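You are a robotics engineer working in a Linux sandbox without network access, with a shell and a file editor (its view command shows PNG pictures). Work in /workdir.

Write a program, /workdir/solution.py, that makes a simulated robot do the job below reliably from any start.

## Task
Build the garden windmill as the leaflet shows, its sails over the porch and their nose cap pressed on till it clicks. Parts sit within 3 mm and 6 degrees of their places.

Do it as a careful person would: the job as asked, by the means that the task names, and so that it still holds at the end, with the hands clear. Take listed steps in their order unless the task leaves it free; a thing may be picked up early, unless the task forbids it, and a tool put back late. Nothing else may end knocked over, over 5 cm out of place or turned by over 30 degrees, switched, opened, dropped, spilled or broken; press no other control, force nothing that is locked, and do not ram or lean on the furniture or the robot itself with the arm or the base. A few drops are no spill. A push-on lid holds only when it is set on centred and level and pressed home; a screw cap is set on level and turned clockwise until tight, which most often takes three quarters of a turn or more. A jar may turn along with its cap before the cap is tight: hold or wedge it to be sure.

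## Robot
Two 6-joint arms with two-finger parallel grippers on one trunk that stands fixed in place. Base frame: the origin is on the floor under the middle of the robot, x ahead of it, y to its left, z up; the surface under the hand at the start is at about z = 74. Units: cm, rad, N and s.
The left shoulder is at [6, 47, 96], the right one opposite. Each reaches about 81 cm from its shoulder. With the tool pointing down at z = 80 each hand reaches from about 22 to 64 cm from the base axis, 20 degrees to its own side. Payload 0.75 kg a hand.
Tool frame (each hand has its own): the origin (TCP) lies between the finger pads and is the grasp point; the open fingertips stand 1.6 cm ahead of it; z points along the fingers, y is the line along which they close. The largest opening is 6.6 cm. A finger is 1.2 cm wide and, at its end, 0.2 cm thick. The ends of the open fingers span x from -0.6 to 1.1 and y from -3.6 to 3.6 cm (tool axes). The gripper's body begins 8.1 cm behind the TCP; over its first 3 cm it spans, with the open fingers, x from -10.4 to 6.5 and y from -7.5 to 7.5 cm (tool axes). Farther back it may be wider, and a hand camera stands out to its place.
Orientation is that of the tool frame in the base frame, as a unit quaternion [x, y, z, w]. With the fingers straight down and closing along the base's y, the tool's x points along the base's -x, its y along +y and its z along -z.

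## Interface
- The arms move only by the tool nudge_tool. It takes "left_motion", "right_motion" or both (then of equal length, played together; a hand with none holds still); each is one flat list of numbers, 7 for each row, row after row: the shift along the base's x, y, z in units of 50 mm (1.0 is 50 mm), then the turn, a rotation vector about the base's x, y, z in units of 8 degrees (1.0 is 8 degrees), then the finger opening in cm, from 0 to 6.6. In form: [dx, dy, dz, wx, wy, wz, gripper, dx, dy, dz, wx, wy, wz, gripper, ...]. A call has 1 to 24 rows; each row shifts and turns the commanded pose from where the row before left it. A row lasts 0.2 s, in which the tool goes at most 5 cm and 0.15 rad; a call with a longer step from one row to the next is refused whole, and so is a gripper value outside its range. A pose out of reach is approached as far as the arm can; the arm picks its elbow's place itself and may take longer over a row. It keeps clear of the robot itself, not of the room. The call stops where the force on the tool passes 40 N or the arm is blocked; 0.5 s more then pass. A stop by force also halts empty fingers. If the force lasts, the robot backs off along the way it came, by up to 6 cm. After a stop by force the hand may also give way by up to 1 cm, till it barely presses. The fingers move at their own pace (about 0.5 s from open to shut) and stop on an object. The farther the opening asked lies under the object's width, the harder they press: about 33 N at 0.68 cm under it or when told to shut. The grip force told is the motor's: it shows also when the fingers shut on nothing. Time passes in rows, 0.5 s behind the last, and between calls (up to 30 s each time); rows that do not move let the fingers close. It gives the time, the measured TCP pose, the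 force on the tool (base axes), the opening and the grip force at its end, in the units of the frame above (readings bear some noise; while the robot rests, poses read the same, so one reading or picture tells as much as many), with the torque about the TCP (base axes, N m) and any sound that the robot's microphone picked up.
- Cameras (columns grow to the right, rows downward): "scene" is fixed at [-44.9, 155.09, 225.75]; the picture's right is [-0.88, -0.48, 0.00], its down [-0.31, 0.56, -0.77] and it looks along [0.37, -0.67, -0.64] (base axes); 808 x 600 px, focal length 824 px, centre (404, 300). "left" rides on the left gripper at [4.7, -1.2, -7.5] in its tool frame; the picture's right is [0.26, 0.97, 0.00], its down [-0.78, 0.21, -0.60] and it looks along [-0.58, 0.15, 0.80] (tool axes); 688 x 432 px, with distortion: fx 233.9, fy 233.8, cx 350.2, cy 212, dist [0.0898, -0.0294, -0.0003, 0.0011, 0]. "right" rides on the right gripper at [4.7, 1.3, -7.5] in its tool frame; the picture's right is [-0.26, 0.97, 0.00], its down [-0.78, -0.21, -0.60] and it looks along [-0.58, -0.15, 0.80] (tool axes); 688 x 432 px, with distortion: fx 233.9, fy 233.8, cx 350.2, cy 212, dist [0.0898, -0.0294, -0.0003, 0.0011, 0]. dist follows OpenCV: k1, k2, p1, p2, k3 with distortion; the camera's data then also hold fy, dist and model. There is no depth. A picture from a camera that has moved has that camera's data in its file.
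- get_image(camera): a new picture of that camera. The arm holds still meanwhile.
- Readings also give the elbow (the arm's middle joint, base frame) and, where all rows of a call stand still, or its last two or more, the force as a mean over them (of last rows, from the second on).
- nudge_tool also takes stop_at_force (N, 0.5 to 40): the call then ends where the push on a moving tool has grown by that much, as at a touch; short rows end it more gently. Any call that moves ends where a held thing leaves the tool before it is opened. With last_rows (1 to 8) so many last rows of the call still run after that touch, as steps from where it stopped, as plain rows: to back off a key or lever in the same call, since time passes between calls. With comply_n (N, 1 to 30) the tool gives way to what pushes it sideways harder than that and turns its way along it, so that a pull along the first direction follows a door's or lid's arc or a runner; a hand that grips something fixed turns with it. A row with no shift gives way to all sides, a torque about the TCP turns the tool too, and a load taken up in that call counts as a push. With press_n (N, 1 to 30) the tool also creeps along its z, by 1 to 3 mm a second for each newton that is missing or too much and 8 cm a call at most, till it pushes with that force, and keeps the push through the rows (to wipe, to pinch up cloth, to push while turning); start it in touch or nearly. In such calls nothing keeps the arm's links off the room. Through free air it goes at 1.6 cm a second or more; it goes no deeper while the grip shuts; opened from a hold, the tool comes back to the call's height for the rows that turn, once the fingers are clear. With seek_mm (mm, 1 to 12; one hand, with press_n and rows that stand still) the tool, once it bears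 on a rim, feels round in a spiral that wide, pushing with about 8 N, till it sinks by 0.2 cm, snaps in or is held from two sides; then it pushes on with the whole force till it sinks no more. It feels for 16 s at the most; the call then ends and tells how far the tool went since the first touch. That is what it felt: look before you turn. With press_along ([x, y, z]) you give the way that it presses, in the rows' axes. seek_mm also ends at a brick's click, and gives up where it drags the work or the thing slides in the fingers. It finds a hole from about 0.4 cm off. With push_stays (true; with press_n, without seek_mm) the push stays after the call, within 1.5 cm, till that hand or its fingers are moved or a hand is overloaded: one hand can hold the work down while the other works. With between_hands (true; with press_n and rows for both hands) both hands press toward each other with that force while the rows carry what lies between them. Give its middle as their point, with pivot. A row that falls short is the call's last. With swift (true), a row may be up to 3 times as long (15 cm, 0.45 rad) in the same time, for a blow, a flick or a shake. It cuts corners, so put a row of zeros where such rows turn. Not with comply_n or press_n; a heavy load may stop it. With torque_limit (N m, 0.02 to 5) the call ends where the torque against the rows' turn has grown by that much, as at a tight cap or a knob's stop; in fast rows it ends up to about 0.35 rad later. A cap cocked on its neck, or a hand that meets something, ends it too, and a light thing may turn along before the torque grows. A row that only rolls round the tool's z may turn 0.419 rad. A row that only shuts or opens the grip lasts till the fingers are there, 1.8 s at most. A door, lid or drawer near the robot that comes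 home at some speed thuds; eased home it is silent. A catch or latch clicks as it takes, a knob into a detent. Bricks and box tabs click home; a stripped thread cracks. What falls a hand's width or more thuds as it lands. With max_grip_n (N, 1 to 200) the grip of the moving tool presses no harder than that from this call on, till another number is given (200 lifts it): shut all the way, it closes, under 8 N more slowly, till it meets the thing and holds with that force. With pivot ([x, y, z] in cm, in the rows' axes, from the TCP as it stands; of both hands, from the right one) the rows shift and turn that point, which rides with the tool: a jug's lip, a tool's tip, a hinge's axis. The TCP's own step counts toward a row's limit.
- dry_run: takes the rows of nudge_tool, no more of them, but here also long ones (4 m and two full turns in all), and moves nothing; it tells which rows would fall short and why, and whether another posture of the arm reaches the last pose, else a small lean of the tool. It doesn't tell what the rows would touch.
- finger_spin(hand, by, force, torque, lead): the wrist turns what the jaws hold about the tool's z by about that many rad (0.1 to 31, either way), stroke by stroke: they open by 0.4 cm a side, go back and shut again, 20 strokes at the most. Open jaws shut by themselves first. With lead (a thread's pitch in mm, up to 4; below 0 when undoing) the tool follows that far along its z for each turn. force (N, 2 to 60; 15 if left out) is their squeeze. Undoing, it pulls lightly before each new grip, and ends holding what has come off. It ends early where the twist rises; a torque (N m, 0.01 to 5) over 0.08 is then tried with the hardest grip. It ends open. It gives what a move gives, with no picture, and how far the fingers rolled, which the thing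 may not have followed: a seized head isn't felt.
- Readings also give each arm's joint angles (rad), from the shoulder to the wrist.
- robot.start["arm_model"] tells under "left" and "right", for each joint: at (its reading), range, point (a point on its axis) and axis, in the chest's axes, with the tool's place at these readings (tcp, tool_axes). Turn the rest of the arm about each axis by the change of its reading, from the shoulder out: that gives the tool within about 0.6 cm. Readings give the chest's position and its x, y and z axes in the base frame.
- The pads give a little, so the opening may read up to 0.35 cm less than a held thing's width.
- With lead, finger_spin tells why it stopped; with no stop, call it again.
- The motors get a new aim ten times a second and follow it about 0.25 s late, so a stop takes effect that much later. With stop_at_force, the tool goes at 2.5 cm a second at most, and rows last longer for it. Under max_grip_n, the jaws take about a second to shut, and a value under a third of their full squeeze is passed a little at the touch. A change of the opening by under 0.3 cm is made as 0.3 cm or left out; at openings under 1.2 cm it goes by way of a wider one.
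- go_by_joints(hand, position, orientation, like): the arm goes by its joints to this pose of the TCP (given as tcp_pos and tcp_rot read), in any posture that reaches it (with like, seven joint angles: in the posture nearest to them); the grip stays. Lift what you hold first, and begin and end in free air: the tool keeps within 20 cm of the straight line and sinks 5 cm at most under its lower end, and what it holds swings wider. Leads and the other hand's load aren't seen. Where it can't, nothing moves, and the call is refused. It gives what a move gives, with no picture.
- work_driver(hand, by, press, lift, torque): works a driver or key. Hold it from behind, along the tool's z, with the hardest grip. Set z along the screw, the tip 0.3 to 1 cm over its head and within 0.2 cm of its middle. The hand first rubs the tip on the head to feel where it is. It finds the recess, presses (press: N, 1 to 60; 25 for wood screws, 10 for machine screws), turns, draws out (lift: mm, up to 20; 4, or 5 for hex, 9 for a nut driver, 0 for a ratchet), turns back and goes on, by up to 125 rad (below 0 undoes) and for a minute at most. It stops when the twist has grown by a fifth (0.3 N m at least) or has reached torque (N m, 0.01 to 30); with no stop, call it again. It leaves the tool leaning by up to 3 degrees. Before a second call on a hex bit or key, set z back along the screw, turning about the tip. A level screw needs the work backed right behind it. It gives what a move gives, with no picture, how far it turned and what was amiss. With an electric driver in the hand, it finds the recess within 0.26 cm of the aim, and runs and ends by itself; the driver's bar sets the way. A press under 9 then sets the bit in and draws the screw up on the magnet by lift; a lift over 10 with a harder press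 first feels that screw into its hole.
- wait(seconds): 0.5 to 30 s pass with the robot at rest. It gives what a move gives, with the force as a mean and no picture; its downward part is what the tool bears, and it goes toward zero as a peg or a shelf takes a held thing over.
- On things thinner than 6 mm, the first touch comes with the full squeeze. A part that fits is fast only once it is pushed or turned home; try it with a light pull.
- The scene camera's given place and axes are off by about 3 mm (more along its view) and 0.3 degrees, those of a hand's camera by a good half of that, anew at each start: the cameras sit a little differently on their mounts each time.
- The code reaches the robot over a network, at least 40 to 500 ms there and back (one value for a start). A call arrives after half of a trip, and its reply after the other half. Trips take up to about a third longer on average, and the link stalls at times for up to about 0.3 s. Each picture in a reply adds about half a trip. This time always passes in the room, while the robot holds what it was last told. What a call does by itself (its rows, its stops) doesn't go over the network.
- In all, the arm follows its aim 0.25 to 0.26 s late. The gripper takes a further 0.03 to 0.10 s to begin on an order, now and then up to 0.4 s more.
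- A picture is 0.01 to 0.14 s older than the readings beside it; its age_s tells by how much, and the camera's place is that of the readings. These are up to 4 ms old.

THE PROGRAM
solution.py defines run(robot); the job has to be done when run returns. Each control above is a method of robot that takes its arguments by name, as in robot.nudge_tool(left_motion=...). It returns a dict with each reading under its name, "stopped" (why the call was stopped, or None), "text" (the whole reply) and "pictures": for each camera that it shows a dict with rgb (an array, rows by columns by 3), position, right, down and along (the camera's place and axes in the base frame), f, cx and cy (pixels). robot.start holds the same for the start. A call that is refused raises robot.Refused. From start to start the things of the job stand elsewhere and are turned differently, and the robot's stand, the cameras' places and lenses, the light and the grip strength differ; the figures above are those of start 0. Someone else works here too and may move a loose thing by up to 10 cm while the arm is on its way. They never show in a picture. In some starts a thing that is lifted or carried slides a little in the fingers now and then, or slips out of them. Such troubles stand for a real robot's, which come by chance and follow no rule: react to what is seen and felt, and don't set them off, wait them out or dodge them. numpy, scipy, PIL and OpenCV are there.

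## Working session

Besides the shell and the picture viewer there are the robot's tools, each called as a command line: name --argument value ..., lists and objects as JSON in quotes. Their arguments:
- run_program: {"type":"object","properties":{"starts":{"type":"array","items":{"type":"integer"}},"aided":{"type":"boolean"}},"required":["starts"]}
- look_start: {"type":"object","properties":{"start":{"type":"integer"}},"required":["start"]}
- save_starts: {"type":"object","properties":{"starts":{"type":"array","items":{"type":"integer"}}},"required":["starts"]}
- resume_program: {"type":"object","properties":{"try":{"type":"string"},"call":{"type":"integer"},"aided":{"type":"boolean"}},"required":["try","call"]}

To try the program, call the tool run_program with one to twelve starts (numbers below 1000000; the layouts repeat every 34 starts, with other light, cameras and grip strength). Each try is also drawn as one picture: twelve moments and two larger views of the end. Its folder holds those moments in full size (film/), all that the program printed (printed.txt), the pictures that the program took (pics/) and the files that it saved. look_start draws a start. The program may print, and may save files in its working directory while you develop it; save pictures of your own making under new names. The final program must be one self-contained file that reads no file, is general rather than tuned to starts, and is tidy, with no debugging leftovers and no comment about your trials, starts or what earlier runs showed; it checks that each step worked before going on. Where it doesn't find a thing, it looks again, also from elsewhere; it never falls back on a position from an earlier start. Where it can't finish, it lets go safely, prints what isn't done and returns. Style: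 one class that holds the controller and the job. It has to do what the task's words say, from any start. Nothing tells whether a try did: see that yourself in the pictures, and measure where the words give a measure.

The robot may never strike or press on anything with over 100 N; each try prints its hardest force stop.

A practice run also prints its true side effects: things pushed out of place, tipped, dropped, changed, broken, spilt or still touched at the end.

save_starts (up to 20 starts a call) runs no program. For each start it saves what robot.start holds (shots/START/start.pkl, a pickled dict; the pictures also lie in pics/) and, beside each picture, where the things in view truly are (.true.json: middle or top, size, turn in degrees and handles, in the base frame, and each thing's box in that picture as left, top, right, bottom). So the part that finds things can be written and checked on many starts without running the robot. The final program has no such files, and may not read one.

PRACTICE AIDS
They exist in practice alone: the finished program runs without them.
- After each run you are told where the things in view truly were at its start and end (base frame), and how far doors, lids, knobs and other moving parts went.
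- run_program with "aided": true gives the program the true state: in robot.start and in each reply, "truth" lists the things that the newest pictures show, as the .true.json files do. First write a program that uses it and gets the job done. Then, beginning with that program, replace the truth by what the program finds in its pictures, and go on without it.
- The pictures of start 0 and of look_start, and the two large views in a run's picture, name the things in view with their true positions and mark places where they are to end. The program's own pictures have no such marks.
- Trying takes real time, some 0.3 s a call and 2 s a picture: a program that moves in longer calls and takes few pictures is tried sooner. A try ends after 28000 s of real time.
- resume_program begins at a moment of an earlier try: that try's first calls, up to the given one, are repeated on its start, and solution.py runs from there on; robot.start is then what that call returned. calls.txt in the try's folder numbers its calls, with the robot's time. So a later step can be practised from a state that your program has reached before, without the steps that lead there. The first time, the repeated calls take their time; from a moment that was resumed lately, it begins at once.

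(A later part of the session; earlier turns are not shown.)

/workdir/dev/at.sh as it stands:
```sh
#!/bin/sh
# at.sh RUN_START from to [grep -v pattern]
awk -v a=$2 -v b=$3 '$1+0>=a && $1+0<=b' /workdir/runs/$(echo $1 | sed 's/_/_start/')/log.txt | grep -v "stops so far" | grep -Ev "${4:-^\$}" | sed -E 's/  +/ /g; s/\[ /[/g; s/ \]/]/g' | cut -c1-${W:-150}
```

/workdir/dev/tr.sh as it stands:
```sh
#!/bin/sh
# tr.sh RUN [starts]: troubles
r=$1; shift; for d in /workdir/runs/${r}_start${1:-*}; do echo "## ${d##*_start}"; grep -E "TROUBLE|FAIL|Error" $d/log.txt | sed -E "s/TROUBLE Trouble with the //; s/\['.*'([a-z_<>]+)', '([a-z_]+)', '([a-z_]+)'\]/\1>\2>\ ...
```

run_program --starts '[205,206,207,208,209,210,211,212,213,214,215,216]'

```text
start 205: the program ran to its end; ended at 1752 s after 1140 calls; force stops 0; side effects: none; picture: runs/055_start205/film.png
truly, at the start (base frame, cm): windmill foot middle [55.8, 0.1, 77.6], turned 19.0 degrees; porch middle [30.0, 15.6, 75.9], turned -60.0 degrees; stage deck middle [51.9, 18.2, 75.6], turned -78.0 degrees; white railing middle [27.3, 7.6, 76.6], turned -74.0 degrees; white railing middle [29.2, 0.9, 76.6], turned -74.0 degrees; white railing middle [30.5, 8.5, 76.6], turned -74.0 degrees; white railing middle [32.5, 1.8, 76.6], turned -74.0 degrees; white railing middle [33.8, 9.5, 76.6], turned -74.0 degrees; white railing middle [35.7, 2.8, 76.6], turned -74.0 degrees; white railing middle [37.1, 10.4, 76.6], turned -74.0 degrees; white railing middle [39.0, 3.7, 76.6], turned -74.0 degrees; large thatched storey middle [65.1, 34.3, 76.9], turned -14.0 degrees; medium thatched storey middle [36.1, 39.5, 76.8], turned -1.0 degrees; small thatched storey middle [24.9, 34.8, 76.7],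 turned 41.0 degrees; green cap floor middle [37.3, -17.3, 75.3], turned 94.0 degrees; windshaft middle [46.5, -43.3, 80.0], turned -86.0 degrees
truly, at the end (base frame, cm): windmill foot middle [39.5, -12.9, 77.6], turned -80.0 degrees; porch middle [33.9, -13.9, 77.3], turned -80.0 degrees; stage deck middle [39.6, -12.9, 81.4], turned -80.0 degrees; white railing middle [32.0, -14.3, 82.2], turned 100.0 degrees; white railing middle [35.1, -19.2, 82.2], turned -35.0 degrees; white railing middle [40.9, -20.5, 82.2], turned 10.0 degrees; white railing middle [45.9, -17.3, 82.2], turned -125.0 degrees; white railing middle [47.1, -11.5, 82.2], turned -80.0 degrees; white railing middle [43.9, -6.6, 82.2], turned 145.0 degrees; white railing middle [38.3, -5.4, 82.2], turned -170.0 degrees; white railing middle [33.3, -8.5, 82.2], turned 55.0 degrees; large thatched storey middle [39.6, -12.9, 84.5], turned -80.0 degrees; medium thatched storey middle [39.6, -12.9, 88.8], turned -170.0 degrees; small thatched storey middle [39.6, -12.9, 92.9], turned 100.0 degrees; green cap floor middle [39.7, -12.9, 95.5], turned -80.0 degrees; cap roof middle [39.7, -12.9, 98.0], turned -80.0 degrees
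The windmill is built and its nose cap has clicked.

start 206: the program ran to its end; ended at 3846 s after 2111 calls; force stops 0; side effects: none; picture: runs/055_start206/film.png
truly, at the start (base frame, cm): windmill foot middle [53.0, 3.9, 77.6], turned -81.0 degrees; porch middle [40.9, -3.8, 75.9], turned 76.0 degrees; stage deck middle [51.9, 24.1, 75.6], turned -89.0 degrees; white railing middle [24.6, 16.9, 76.6], turned -66.0 degrees; white railing middle [27.4, 10.5, 76.6], turned -66.0 degrees; white railing middle [27.7, 18.3, 76.6], turned -66.0 degrees; white railing middle [30.5, 11.9, 76.6], turned -66.0 degrees; white railing middle [30.8, 19.7, 76.6], turned -66.0 degrees; white railing middle [33.6, 13.3, 76.6], turned -66.0 degrees; white railing middle [33.9, 21.0, 76.6], turned -66.0 degrees; white railing middle [36.7, 14.7, 76.6], turned -66.0 degrees; large thatched storey middle [55.6, 42.6, 76.9], turned 83.0 degrees; medium thatched storey middle [35.0, 46.6, 76.8], turned 22.0 degrees; small thatched storey middle [24.9, 40.5, 76.7], turned 53.0 degrees; green cap floor middle [33.1, -6.9, 75.3], turned -77.0 degrees; windshaft middle [48.6, -36.7, 80.0], turned -74.0 degrees
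truly, at the end (base frame, cm): windmill foot middle [38.4, -4.2, 77.6], turned 19.0 degrees; stage deck middle [38.4, -4.2, 81.4], turned -70.0 degrees; white railing middle [35.2, -11.2, 82.2], turned 155.0 degrees; white railing middle [31.2, -6.8, 82.2], turned -70.0 degrees; white railing middle [31.4, -0.9, 82.2], turned 65.0 degrees; white railing middle [35.7, 3.1, 82.2], turned -160.0 degrees; white railing middle [41.7, 2.8, 82.2], turned 155.0 degrees; white railing middle [45.7, -1.5, 82.2], turned 110.0 degrees; white railing middle [41.0, -11.4, 82.2], turned -160.0 degrees; large thatched storey middle [38.4, -4.2, 84.5], turned -70.0 degrees; medium thatched storey middle [38.4, -4.2, 88.8], turned -160.0 degrees; small thatched storey middle [38.4, -4.2, 92.9], turned 110.0 degrees; green cap floor middle [38.4, -4.1, 95.5], turned 19.0 degrees; cap roof middle [38.4, -4.2, 98.0], turned 19.0 degrees; cream sail pair middle [40.1, -9.1, 96.8], turned 19.0 degrees; red sail pair middle [40.5, -10.2, 96.8], turned 116.0 degrees
Not done: red, nose, finial.

start 207: the program ran to its end; ended at 1808 s after 1229 calls; force stops 0; side effects: none; picture: runs/055_start207/film.png
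truly, at the start (base frame, cm): windmill foot middle [55.2, -17.2, 77.6], turned 68.0 degrees; porch middle [41.5, -9.3, 75.9], turned -25.0 degrees; stage deck middle [64.4, 8.1, 75.6], turned -2.0 degrees; white railing middle [41.5, 7.7, 76.6], turned -97.0 degrees; white railing middle [40.6, 0.7, 76.6], turned -97.0 degrees; white railing middle [44.9, 7.3, 76.6], turned -97.0 degrees; white railing middle [44.0, 0.3, 76.6], turned -97.0 degrees; white railing middle [48.2, 6.8, 76.6], turned -97.0 degrees; white railing middle [47.4, -0.1, 76.6], turned -97.0 degrees; white railing middle [51.6, 6.4, 76.6], turned -97.0 degrees; white railing middle [50.7, -0.5, 76.6], turned -97.0 degrees; large thatched storey middle [72.3, 28.0, 76.9], turned -34.0 degrees; medium thatched storey middle [57.0, 29.5, 76.8], turned 125.0 degrees; small thatched storey middle [42.5, 25.1, 76.7], turned 41.0 degrees; green cap floor middle [34.3, -20.0, 75.3], turned -13.0 degrees; windshaft middle [33.2, -55.1, 80.0], turned -121.0 degrees
truly, at the end (base frame, cm): windmill foot middle [36.4, -13.3, 77.6], turned 0.0 degrees; stage deck middle [36.4, -13.3, 81.4], turned -90.0 degrees; white railing middle [41.8, -18.8, 82.2], turned 45.0 degrees; white railing middle [44.1, -13.3, 82.2], turned -90.0 degrees; white railing middle [41.8, -7.8, 82.2], turned -45.0 degrees; white railing middle [36.4, -5.6, 82.2], turned 0.0 degrees; white railing middle [30.9, -7.9, 82.2], turned 45.0 degrees; white railing middle [28.7, -13.4, 82.2], turned -89.0 degrees; white railing middle [31.0, -18.8, 82.2], turned -45.0 degrees; large thatched storey middle [36.4, -13.3, 84.5], turned -90.0 degrees; medium thatched storey middle [36.5, -13.3, 88.8], turned 0.0 degrees; small thatched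 storey middle [36.5, -13.4, 92.9], turned -90.0 degrees; green cap floor middle [36.5, -13.3, 95.5], turned -1.0 degrees; cap roof middle [36.5, -13.3, 98.0], turned -1.0 degrees; cream sail pair middle [36.5, -18.6, 96.8], turned 179.0 degrees; red sail pair middle [36.5, -19.8, 96.8], turned -87.0 degrees
The windmill is built and its nose cap has clicked.

start 208: the program ran to its end; ended at 1516 s after 1138 calls; force stops 0; side effects: none; picture: runs/055_start208/film.png
truly, at the start (base frame, cm): windmill foot middle [59.8, -7.4, 77.6], turned 88.0 degrees; porch middle [35.1, 0.2, 75.9], turned 92.0 degrees; stage deck middle [55.8, 14.4, 75.6], turned -103.0 degrees; white railing middle [31.5, 22.7, 76.6], turned -86.0 degrees; white railing middle [32.0, 15.7, 76.6], turned -86.0 degrees; white railing middle [34.9, 22.9, 76.6], turned -86.0 degrees; white railing middle [35.4, 15.9, 76.6], turned -86.0 degrees; white railing middle [38.3, 23.2, 76.6], turned -86.0 degrees; white railing middle [38.8, 16.2, 76.6], turned -86.0 degrees; white railing middle [41.7, 23.4, 76.6], turned -86.0 degrees; white railing middle [42.2, 16.4, 76.6], turned -86.0 degrees; large thatched storey middle [64.4, 32.1, 76.9], turned -13.0 degrees; medium thatched storey middle [44.4, 34.5, 76.8], turned -49.0 degrees; small thatched storey middle [35.6, 47.2, 76.7], turned -157.0 degrees; green cap floor middle [32.9, -18.5, 75.3], turned -101.0 degrees; windshaft middle [30.7, -41.4, 80.0], turned -106.0 degrees
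truly, at the end (base frame, cm): windmill foot middle [32.9, -0.4, 77.6], turned 19.0 degrees; stage deck middle [32.9, -0.4, 81.4], turned -161.0 degrees; white railing middle [29.5, -7.3, 82.2], turned 154.0 degrees; white railing middle [25.7, -2.9, 82.2], turned -70.0 degrees; white railing middle [26.0, 3.0, 82.2], turned 64.0 degrees; white railing middle [30.4, 6.8, 82.2], turned -161.0 degrees; white railing middle [36.3, 6.5, 82.2], turned -26.0 degrees; white railing middle [40.2, 2.1, 82.2], turned 110.0 degrees; white railing middle [39.8, -3.7, 82.2], turned 64.0 degrees; large thatched storey middle [32.9, -0.4, 84.5], turned -71.0 degrees; medium thatched storey middle [33.0, -0.4, 88.8], turned 20.0 degrees; small thatched storey middle [33.0, -0.4, 92.9], turned 20.0 degrees; green cap floor middle [33.0, -0.3, 95.5], turned 20.0 degrees; cap roof middle [33.0, -0.4, 98.0], turned 20.0 degrees; cream sail pair middle [34.9, -5.3, 96.8], turned 20.0 degrees; red sail pair middle [35.2, -6.4, 96.8], turned -77.0 degrees
The windmill is built and its nose cap has clicked.

start 209: the program ran to its end; ended at 1334 s after 1130 calls; force stops 0; side effects: none; picture: runs/055_start209/film.png
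truly, at the start (base frame, cm): windmill foot middle [53.1, 3.6, 77.6], turned -103.0 degrees; porch middle [33.9, 33.1, 75.9], turned -146.0 degrees; stage deck middle [52.4, 28.1, 75.6], turned 16.0 degrees; white railing middle [30.3, 24.8, 76.6], turned -86.0 degrees; white railing middle [30.9, 17.8, 76.6], turned -86.0 degrees; white railing middle [33.7, 25.0, 76.6], turned -86.0 degrees; white railing middle [34.3, 18.0, 76.6], turned -86.0 degrees; white railing middle [37.1, 25.3, 76.6], turned -86.0 degrees; white railing middle [37.7, 18.3, 76.6], turned -86.0 degrees; white railing middle [40.5, 25.5, 76.6], turned -86.0 degrees; white railing middle [41.0, 18.6, 76.6], turned -86.0 degrees; large thatched storey middle [42.2, 45.1, 76.9], turned 3.0 degrees; medium thatched storey middle [26.2, 49.5, 76.8], turned -59.0 degrees; small thatched storey middle [23.7, 33.8, 76.7], turned -98.0 degrees; green cap floor middle [37.7, -2.7, 75.3], turned -171.0 degrees; windshaft middle [41.9, -42.1, 80.0], turned -102.0 degrees
truly, at the end (base frame, cm): windmill foot middle [36.6, 4.7, 77.6], turned 0.0 degrees; porch middle [36.6, -1.0, 77.3], turned 0.0 degrees; stage deck middle [36.6, 4.7, 81.4], turned -1.0 degrees; white railing middle [36.4, -3.0, 82.2], turned 179.0 degrees; white railing middle [41.9, -0.9, 82.2], turned 44.0 degrees; white railing middle [44.3, 4.5, 82.2], turned 89.0 degrees; white railing middle [42.2, 10.0, 82.2], turned -46.0 degrees; white railing middle [36.7, 12.4, 82.2], turned -1.0 degrees; white railing middle [31.3, 10.3, 82.2], turned -136.0 degrees; white railing middle [28.9, 4.8, 82.2], turned -91.0 degrees; white railing middle [31.0, -0.6, 82.2], turned -46.0 degrees; large thatched storey middle [36.6,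 4.7, 84.5], turned 89.0 degrees; medium thatched storey middle [36.6, 4.7, 88.8], turned 89.0 degrees; small thatched storey middle [36.6, 4.7, 92.9], turned 89.0 degrees; green cap floor middle [36.7, 4.8, 95.5], turned -1.0 degrees; cap roof middle [36.7, 4.8, 98.0], turned -1.0 degrees
The windmill is built and its nose cap has clicked.

start 210: the program ran to its end; ended at 1675 s after 1291 calls; force stops 0; side effects: none; picture: runs/055_start210/film.png
truly, at the start (base frame, cm): windmill foot middle [56.7, -9.4, 77.6], turned -164.0 degrees; porch middle [45.4, 2.5, 75.9], turned -23.0 degrees; stage deck middle [63.2, 12.7, 75.6], turned -112.0 degrees; white railing middle [41.0, 18.7, 76.6], turned -109.0 degrees; white railing middle [38.7, 12.1, 76.6], turned -109.0 degrees; white railing middle [44.2, 17.6, 76.6], turned -109.0 degrees; white railing middle [42.0, 11.0, 76.6], turned -109.0 degrees; white railing middle [47.4, 16.5, 76.6], turned -109.0 degrees; white railing middle [45.2, 9.9, 76.6], turned -109.0 degrees; white railing middle [50.7, 15.4, 76.6], turned -109.0 degrees; white railing middle [48.4, 8.8, 76.6], turned -109.0 degrees; large thatched storey middle [71.8, 28.8, 76.9], turned -2.0 degrees; medium thatched storey middle [60.1, 32.5, 76.8], turned -176.0 degrees; small thatched storey middle [47.3, 31.8, 76.7], turned 95.0 degrees; green cap floor middle [34.0, -20.1, 75.3], turned -67.0 degrees; windshaft middle [31.2, -43.7, 80.0], turned -95.0 degrees
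truly, at the end (base frame, cm): windmill foot middle [39.3, -4.4, 77.6], turned 1.0 degrees; stage deck middle [39.3, -4.4, 81.4], turned 180.0 degrees; white railing middle [33.8, -9.9, 82.2], turned -45.0 degrees; white railing middle [31.6, -4.4, 82.2], turned -90.0 degrees; white railing middle [33.8, 1.0, 82.2], turned -135.0 degrees; white railing middle [39.3, 3.3, 82.2], turned 0.0 degrees; white railing middle [44.7, 1.0, 82.2], turned -45.0 degrees; white railing middle [46.9, -4.4, 82.2], turned -90.0 degrees; white railing middle [44.7, -9.9, 82.2], turned -135.0 degrees; white railing middle [39.3, -12.1, 82.2], turned 180.0 degrees; large thatched storey middle [39.3, -4.4, 84.5], turned -89.0 degrees; medium thatched storey middle [39.3, -4.4, 88.8], turned -179.0 degrees; small thatched storey middle [39.3, -4.4, 92.9], turned 91.0 degrees; green cap floor middle [39.3, -4.3, 95.5], turned 0.0 degrees; cap roof middle [39.3, -4.3, 98.0], turned 0.0 degrees; cream sail pair middle [39.3, -9.6, 96.8], turned 180.0 degrees
The windmill is built and its nose cap has clicked.

start 211: the program ran to its end; ended at 1397 s after 919 calls; force stops 0; side effects: none; picture: runs/055_start211/film.png
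truly, at the start (base frame, cm): windmill foot middle [48.5, 3.7, 77.6], turned -75.0 degrees; porch middle [24.2, 0.1, 75.9], turned 155.0 degrees; stage deck middle [46.7, 28.3, 75.6], turned -4.0 degrees; white railing middle [23.5, 31.2, 76.6], turned -96.0 degrees; white railing middle [22.8, 24.2, 76.6], turned -96.0 degrees; white railing middle [26.9, 30.8, 76.6], turned -96.0 degrees; white railing middle [26.2, 23.8, 76.6], turned -96.0 degrees; white railing middle [30.3, 30.4, 76.6], turned -96.0 degrees; white railing middle [29.5, 23.4, 76.6], turned -96.0 degrees; white railing middle [33.7, 30.0, 76.6], turned -96.0 degrees; white railing middle [32.9, 23.1, 76.6], turned -96.0 degrees; large thatched storey middle [58.3, 53.3, 76.9], turned -148.0 degrees; medium thatched storey middle [41.4, 44.1, 76.8], turned -83.0 degrees; small thatched storey middle [29.7, 48.0, 76.7], turned 121.0 degrees; green cap floor middle [33.7, -6.3, 75.3], turned -136.0 degrees; windshaft middle [34.1, -40.0, 80.0], turned -113.0 degrees
truly, at the end (base frame, cm): windmill foot middle [37.2, 8.3, 77.6], turned -59.0 degrees; porch middle [32.2, 5.4, 77.3], turned -59.0 degrees; stage deck middle [37.2, 8.3, 81.4], turned -148.0 degrees; white railing middle [30.6, 4.2, 82.2], turned 122.0 degrees; white railing middle [35.4, 0.8, 82.2], turned 167.0 degrees; white railing middle [41.2, 1.8, 82.2], turned -148.0 degrees; white railing middle [44.7, 6.5, 82.2], turned 77.0 degrees; white railing middle [43.7, 12.4, 82.2], turned 122.0 degrees; white railing middle [38.9, 15.8, 82.2], turned -13.0 degrees; white railing middle [33.1, 14.8, 82.2], turned 32.0 degrees; white railing middle [29.7, 10.1, 82.2], turned -103.0 degrees; large thatched storey middle [37.2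, 8.3, 84.5], turned 122.0 degrees; medium thatched storey middle [37.2, 8.3, 88.8], turned 122.0 degrees; small thatched storey middle [37.2, 8.3, 92.9], turned -58.0 degrees; green cap floor middle [37.3, 8.4, 95.5], turned -59.0 degrees; cap roof middle [37.2, 8.4, 98.0], turned -59.0 degrees
The windmill is built and its nose cap has clicked.

start 212: the program ran to its end; ended at 1700 s after 1184 calls; force stops 0; side effects: none; picture: runs/055_start212/film.png
truly, at the start (base frame, cm): windmill foot middle [57.2, 3.2, 77.6], turned -19.0 degrees; porch middle [42.4, 11.9, 75.9], turned -48.0 degrees; stage deck middle [55.2, 25.7, 75.6], turned -92.0 degrees; white railing middle [33.2, 27.2, 76.6], turned -90.0 degrees; white railing middle [33.3, 20.2, 76.6], turned -90.0 degrees; white railing middle [36.6, 27.3, 76.6], turned -90.0 degrees; white railing middle [36.7, 20.3, 76.6], turned -90.0 degrees; white railing middle [40.0, 27.3, 76.6], turned -90.0 degrees; white railing middle [40.1, 20.3, 76.6], turned -90.0 degrees; white railing middle [43.4, 27.3, 76.6], turned -90.0 degrees; white railing middle [43.5, 20.3, 76.6], turned -90.0 degrees; large thatched storey middle [59.7, 41.4, 76.9], turned 89.0 degrees; medium thatched storey middle [72.0, 31.0, 76.8], turned -66.0 degrees; small thatched storey middle [43.6, 43.8, 76.7], turned -119.0 degrees; green cap floor middle [38.3, -6.6, 75.3], turned 89.0 degrees; windshaft middle [39.0, -40.2, 80.0], turned -116.0 degrees
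truly, at the end (base frame, cm): windmill foot middle [39.9, 5.0, 77.6], turned 1.0 degrees; porch middle [40.0, -0.7, 77.3], turned 1.0 degrees; stage deck middle [39.9, 5.0, 81.4], turned -178.0 degrees; white railing middle [40.2, -2.6, 82.2], turned -178.0 degrees; white railing middle [45.5, -0.2, 82.2], turned -133.0 degrees; white railing middle [47.6, 5.3, 82.2], turned 92.0 degrees; white railing middle [45.2, 10.7, 82.2], turned 138.0 degrees; white railing middle [39.6, 12.7, 82.2], turned -178.0 degrees; white railing middle [34.2, 10.3, 82.2], turned 47.0 degrees; white railing middle [32.2, 4.8, 82.2], turned 92.0 degrees; white railing middle [34.7, -0.5, 82.2], turned 137.0 degrees; large thatched storey middle [39.9, 5.0, 84.5], turned 3.0 degrees; medium thatched storey middle [40.0, 5.0, 88.8], turned -88.0 degrees; small thatched storey middle [40.0, 5.0, 92.9], turned 2.0 degrees; green cap floor middle [40.0, 5.1, 95.5], turned 0.0 degrees; cap roof middle [40.0, 5.0, 98.0], turned 0.0 degrees
The windmill is built and its nose cap has clicked.

start 213: the program ran to its end; ended at 1635 s after 1164 calls; force stops 0; side effects: none; picture: runs/055_start213/film.png
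truly, at the start (base frame, cm): windmill foot middle [42.4, 3.2, 77.6], turned -158.0 degrees; porch middle [36.1, -28.7, 75.9], turned -169.0 degrees; stage deck middle [45.5, 23.1, 75.6], turned -76.0 degrees; white railing middle [23.4, 21.3, 76.6], turned -83.0 degrees; white railing middle [24.2, 14.3, 76.6], turned -83.0 degrees; white railing middle [26.8, 21.7, 76.6], turned -83.0 degrees; white railing middle [27.6, 14.7, 76.6], turned -83.0 degrees; white railing middle [30.2, 22.1, 76.6], turned -83.0 degrees; white railing middle [31.0, 15.1, 76.6], turned -83.0 degrees; white railing middle [33.5, 22.5, 76.6], turned -83.0 degrees; white railing middle [34.3, 15.5, 76.6], turned -83.0 degrees; large thatched storey middle [28.3, 50.9, 76.9], turned -70.0 degrees; medium thatched storey middle [45.1, 44.8, 76.8], turned -112.0 degrees; small thatched storey middle [29.2, 34.7, 76.7], turned 59.0 degrees; green cap floor middle [65.6, -22.1, 75.3], turned -137.0 degrees; windshaft middle [41.0, -37.1, 80.0], turned -89.0 degrees
truly, at the end (base frame, cm): windmill foot middle [33.5, -3.6, 77.6], turned -2.0 degrees; porch middle [33.4, -9.3, 77.3], turned -2.0 degrees; stage deck middle [33.5, -3.5, 81.4], turned -2.0 degrees; white railing middle [27.9, -8.8, 82.2], turned 134.0 degrees; white railing middle [25.8, -3.3, 82.2], turned -92.0 degrees; white railing middle [28.2, 2.0, 82.2], turned 43.0 degrees; white railing middle [33.7, 4.2, 82.2], turned 178.0 degrees; white railing middle [39.1, 1.7, 82.2], turned 133.0 degrees; white railing middle [41.2, -3.8, 82.2], turned 89.0 degrees; white railing middle [38.8, -9.2, 82.2], turned 44.0 degrees; white railing middle [33.3, -11.2, 82.2], turned -2.0 degrees; large thatched storey middle [33.6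, -3.5, 84.5], turned -1.0 degrees; medium thatched storey middle [33.6, -3.5, 88.8], turned -92.0 degrees; small thatched storey middle [33.6, -3.6, 92.9], turned 178.0 degrees; green cap floor middle [33.6, -3.5, 95.5], turned -3.0 degrees; cap roof middle [33.6, -3.4, 98.0], turned -3.0 degrees
The windmill is built and its nose cap has clicked.

start 214: the program ran to its end; ended at 2220 s after 1284 calls; force stops 0; side effects: none; picture: runs/055_start214/film.png
truly, at the start (base frame, cm): windmill foot middle [43.0, -12.4, 77.6], turned -101.0 degrees; porch middle [25.9, -15.0, 75.9], turned 57.0 degrees; stage deck middle [56.2, 8.1, 75.6], turned 139.0 degrees; white railing middle [27.8, 13.7, 76.6], turned -101.0 degrees; white railing middle [26.4, 6.8, 76.6], turned -101.0 degrees; white railing middle [31.1, 13.0, 76.6], turned -101.0 degrees; white railing middle [29.8, 6.2, 76.6], turned -101.0 degrees; white railing middle [34.5, 12.4, 76.6], turned -101.0 degrees; white railing middle [33.1, 5.5, 76.6], turned -101.0 degrees; white railing middle [37.8, 11.7, 76.6], turned -101.0 degrees; white railing middle [36.4, 4.9, 76.6], turned -101.0 degrees; large thatched storey middle [67.9, 31.5, 76.9], turned 116.0 degrees; medium thatched storey middle [50.9, 34.6, 76.8], turned -161.0 degrees; small thatched storey middle [33.1, 23.0, 76.7], turned -90.0 degrees; green cap floor middle [28.6, -5.8, 75.3], turned 170.0 degrees; windshaft middle [23.8, -54.1, 80.0], turned -117.0 degrees
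truly, at the end (base frame, cm): windmill foot middle [39.1, -10.7, 77.6], turned -85.0 degrees; porch middle [33.5, -11.2, 77.3], turned -85.0 degrees; stage deck middle [39.2, -10.8, 81.4], turned 95.0 degrees; white railing middle [33.3, -5.8, 82.2], turned 50.0 degrees; white railing middle [38.4, -3.1, 82.2], turned -175.0 degrees; white railing middle [44.1, -4.9, 82.2], turned 141.0 degrees; white railing middle [46.9, -10.0, 82.2], turned -85.0 degrees; white railing middle [45.1, -15.6, 82.2], turned -130.0 degrees; white railing middle [39.8, -18.4, 82.2], turned -175.0 degrees; white railing middle [34.3, -16.5, 82.2], turned 140.0 degrees; white railing middle [31.5, -11.4, 82.2], turned 95.0 degrees; large thatched storey middle [39.1, -10.8, 84.5], turned 6.0 degrees; medium thatched storey middle [39.1, -10.8, 88.8], turned -174.0 degrees; small thatched storey middle [39.1, -10.8, 92.9], turned 95.0 degrees; green cap floor middle [39.2, -10.8, 95.5], turned -86.0 degrees; cap roof middle [39.2, -10.9, 98.0], turned -86.0 degrees
Not done: deck, railing 2.

start 215: the program ran to its end; ended at 1324 s after 1081 calls; force stops 0; side effects: none; picture: runs/055_start215/film.png
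truly, at the start (base frame, cm): windmill foot middle [50.7, -17.3, 77.6], turned -102.0 degrees; porch middle [29.5, -16.1, 75.9], turned 151.0 degrees; stage deck middle [64.1, 12.4, 75.6], turned -97.0 degrees; white railing middle [34.1, 10.1, 76.6], turned -105.0 degrees; white railing middle [32.3, 3.3, 76.6], turned -105.0 degrees; white railing middle [37.3, 9.2, 76.6], turned -105.0 degrees; white railing middle [35.5, 2.4, 76.6], turned -105.0 degrees; white railing middle [40.6, 8.3, 76.6], turned -105.0 degrees; white railing middle [38.8, 1.6, 76.6], turned -105.0 degrees; white railing middle [43.9, 7.4, 76.6], turned -105.0 degrees; white railing middle [42.1, 0.7, 76.6], turned -105.0 degrees; large thatched storey middle [63.8, 33.6, 76.9], turned 125.0 degrees; medium thatched storey middle [49.9, 19.6, 76.8], turned -105.0 degrees; small thatched storey middle [46.8, 32.0, 76.7], turned -165.0 degrees; green cap floor middle [28.9, -39.3, 75.3], turned -101.0 degrees; windshaft middle [30.6, -53.5, 80.0], turned -77.0 degrees
truly, at the end (base frame, cm): windmill foot middle [36.2, -13.5, 77.6], turned -101.0 degrees; porch middle [30.6, -12.4, 77.3], turned -101.0 degrees; stage deck middle [36.2, -13.6, 81.4], turned 169.0 degrees; white railing middle [28.6, -12.1, 82.2], turned -101.0 degrees; white railing middle [29.9, -17.9, 82.2], turned 124.0 degrees; white railing middle [34.8, -21.1, 82.2], turned 169.0 degrees; white railing middle [40.6, -19.9, 82.2], turned -145.0 degrees; white railing middle [43.8, -15.0, 82.2], turned -101.0 degrees; white railing middle [42.6, -9.2, 82.2], turned -56.0 degrees; white railing middle [37.7, -6.0, 82.2], turned -11.0 degrees; white railing middle [31.9, -7.2, 82.2], turned 34.0 degrees; large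 thatched storey middle [36.2, -13.6, 84.5], turned 79.0 degrees; medium thatched storey middle [36.2, -13.6, 88.8], turned -101.0 degrees; small thatched storey middle [36.2, -13.6, 92.9], turned 169.0 degrees; green cap floor middle [36.3, -13.6, 95.5], turned -100.0 degrees; cap roof middle [36.3, -13.6, 98.0], turned -100.0 degrees
The windmill is built and its nose cap has clicked.

start 216: the program ran to its end; ended at 1898 s after 1236 calls; force stops 0; side effects: none; picture: runs/055_start216/film.png
truly, at the start (base frame, cm): windmill foot middle [56.5, -0.1, 77.6], turned 109.0 degrees; porch middle [45.6, -4.5, 75.9], turned 62.0 degrees; stage deck middle [48.3, 23.7, 75.6], turned -71.0 degrees; white railing middle [24.6, 22.4, 76.6], turned -81.0 degrees; white railing middle [25.7, 15.5, 76.6], turned -81.0 degrees; white railing middle [28.0, 22.9, 76.6], turned -81.0 degrees; white railing middle [29.0, 16.0, 76.6], turned -81.0 degrees; white railing middle [31.3, 23.4, 76.6], turned -81.0 degrees; white railing middle [32.4, 16.5, 76.6], turned -81.0 degrees; white railing middle [34.7, 24.0, 76.6], turned -81.0 degrees; white railing middle [35.8, 17.0, 76.6], turned -81.0 degrees; large thatched storey middle [57.9, 45.8, 76.9], turned 68.0 degrees; medium thatched storey middle [32.4, 37.8, 76.8], turned 46.0 degrees; small thatched storey middle [28.8, 1.5, 76.7], turned -12.0 degrees; green cap floor middle [38.2, -14.3, 75.3], turned 157.0 degrees; windshaft middle [42.7, -36.0, 80.0], turned -79.0 degrees
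truly, at the end (base frame, cm): windmill foot middle [33.1, 2.2, 77.6], turned 2.0 degrees; porch middle [33.4, -3.5, 77.3], turned 2.0 degrees; stage deck middle [33.1, 2.3, 81.4], turned -178.0 degrees; white railing middle [27.9, -3.4, 82.2], turned 138.0 degrees; white railing middle [25.4, 2.0, 82.2], turned -87.0 degrees; white railing middle [27.4, 7.4, 82.2], turned 47.0 degrees; white railing middle [32.7, 10.0, 82.2], turned -178.0 degrees; white railing middle [38.3, 8.0, 82.2], turned -43.0 degrees; white railing middle [40.7, 2.6, 82.2], turned 92.0 degrees; white railing middle [38.7, -3.0, 82.2], turned -133.0 degrees; white railing middle [33.4, -5.4, 82.2], turned -177.0 degrees; large thatched storey middle [33.1, 2.3, 84.5], turned 2.0 degrees; medium thatched storey middle [33.1, 2.3, 88.8], turned -88.0 degrees; small thatched storey middle [33.1, 2.2, 92.9], turned 2.0 degrees; green cap floor middle [33.1, 2.3, 95.5], turned 2.0 degrees; cap roof middle [33.1, 2.3, 98.0], turned 2.0 degrees
The windmill is built and its nose cap has clicked.
```

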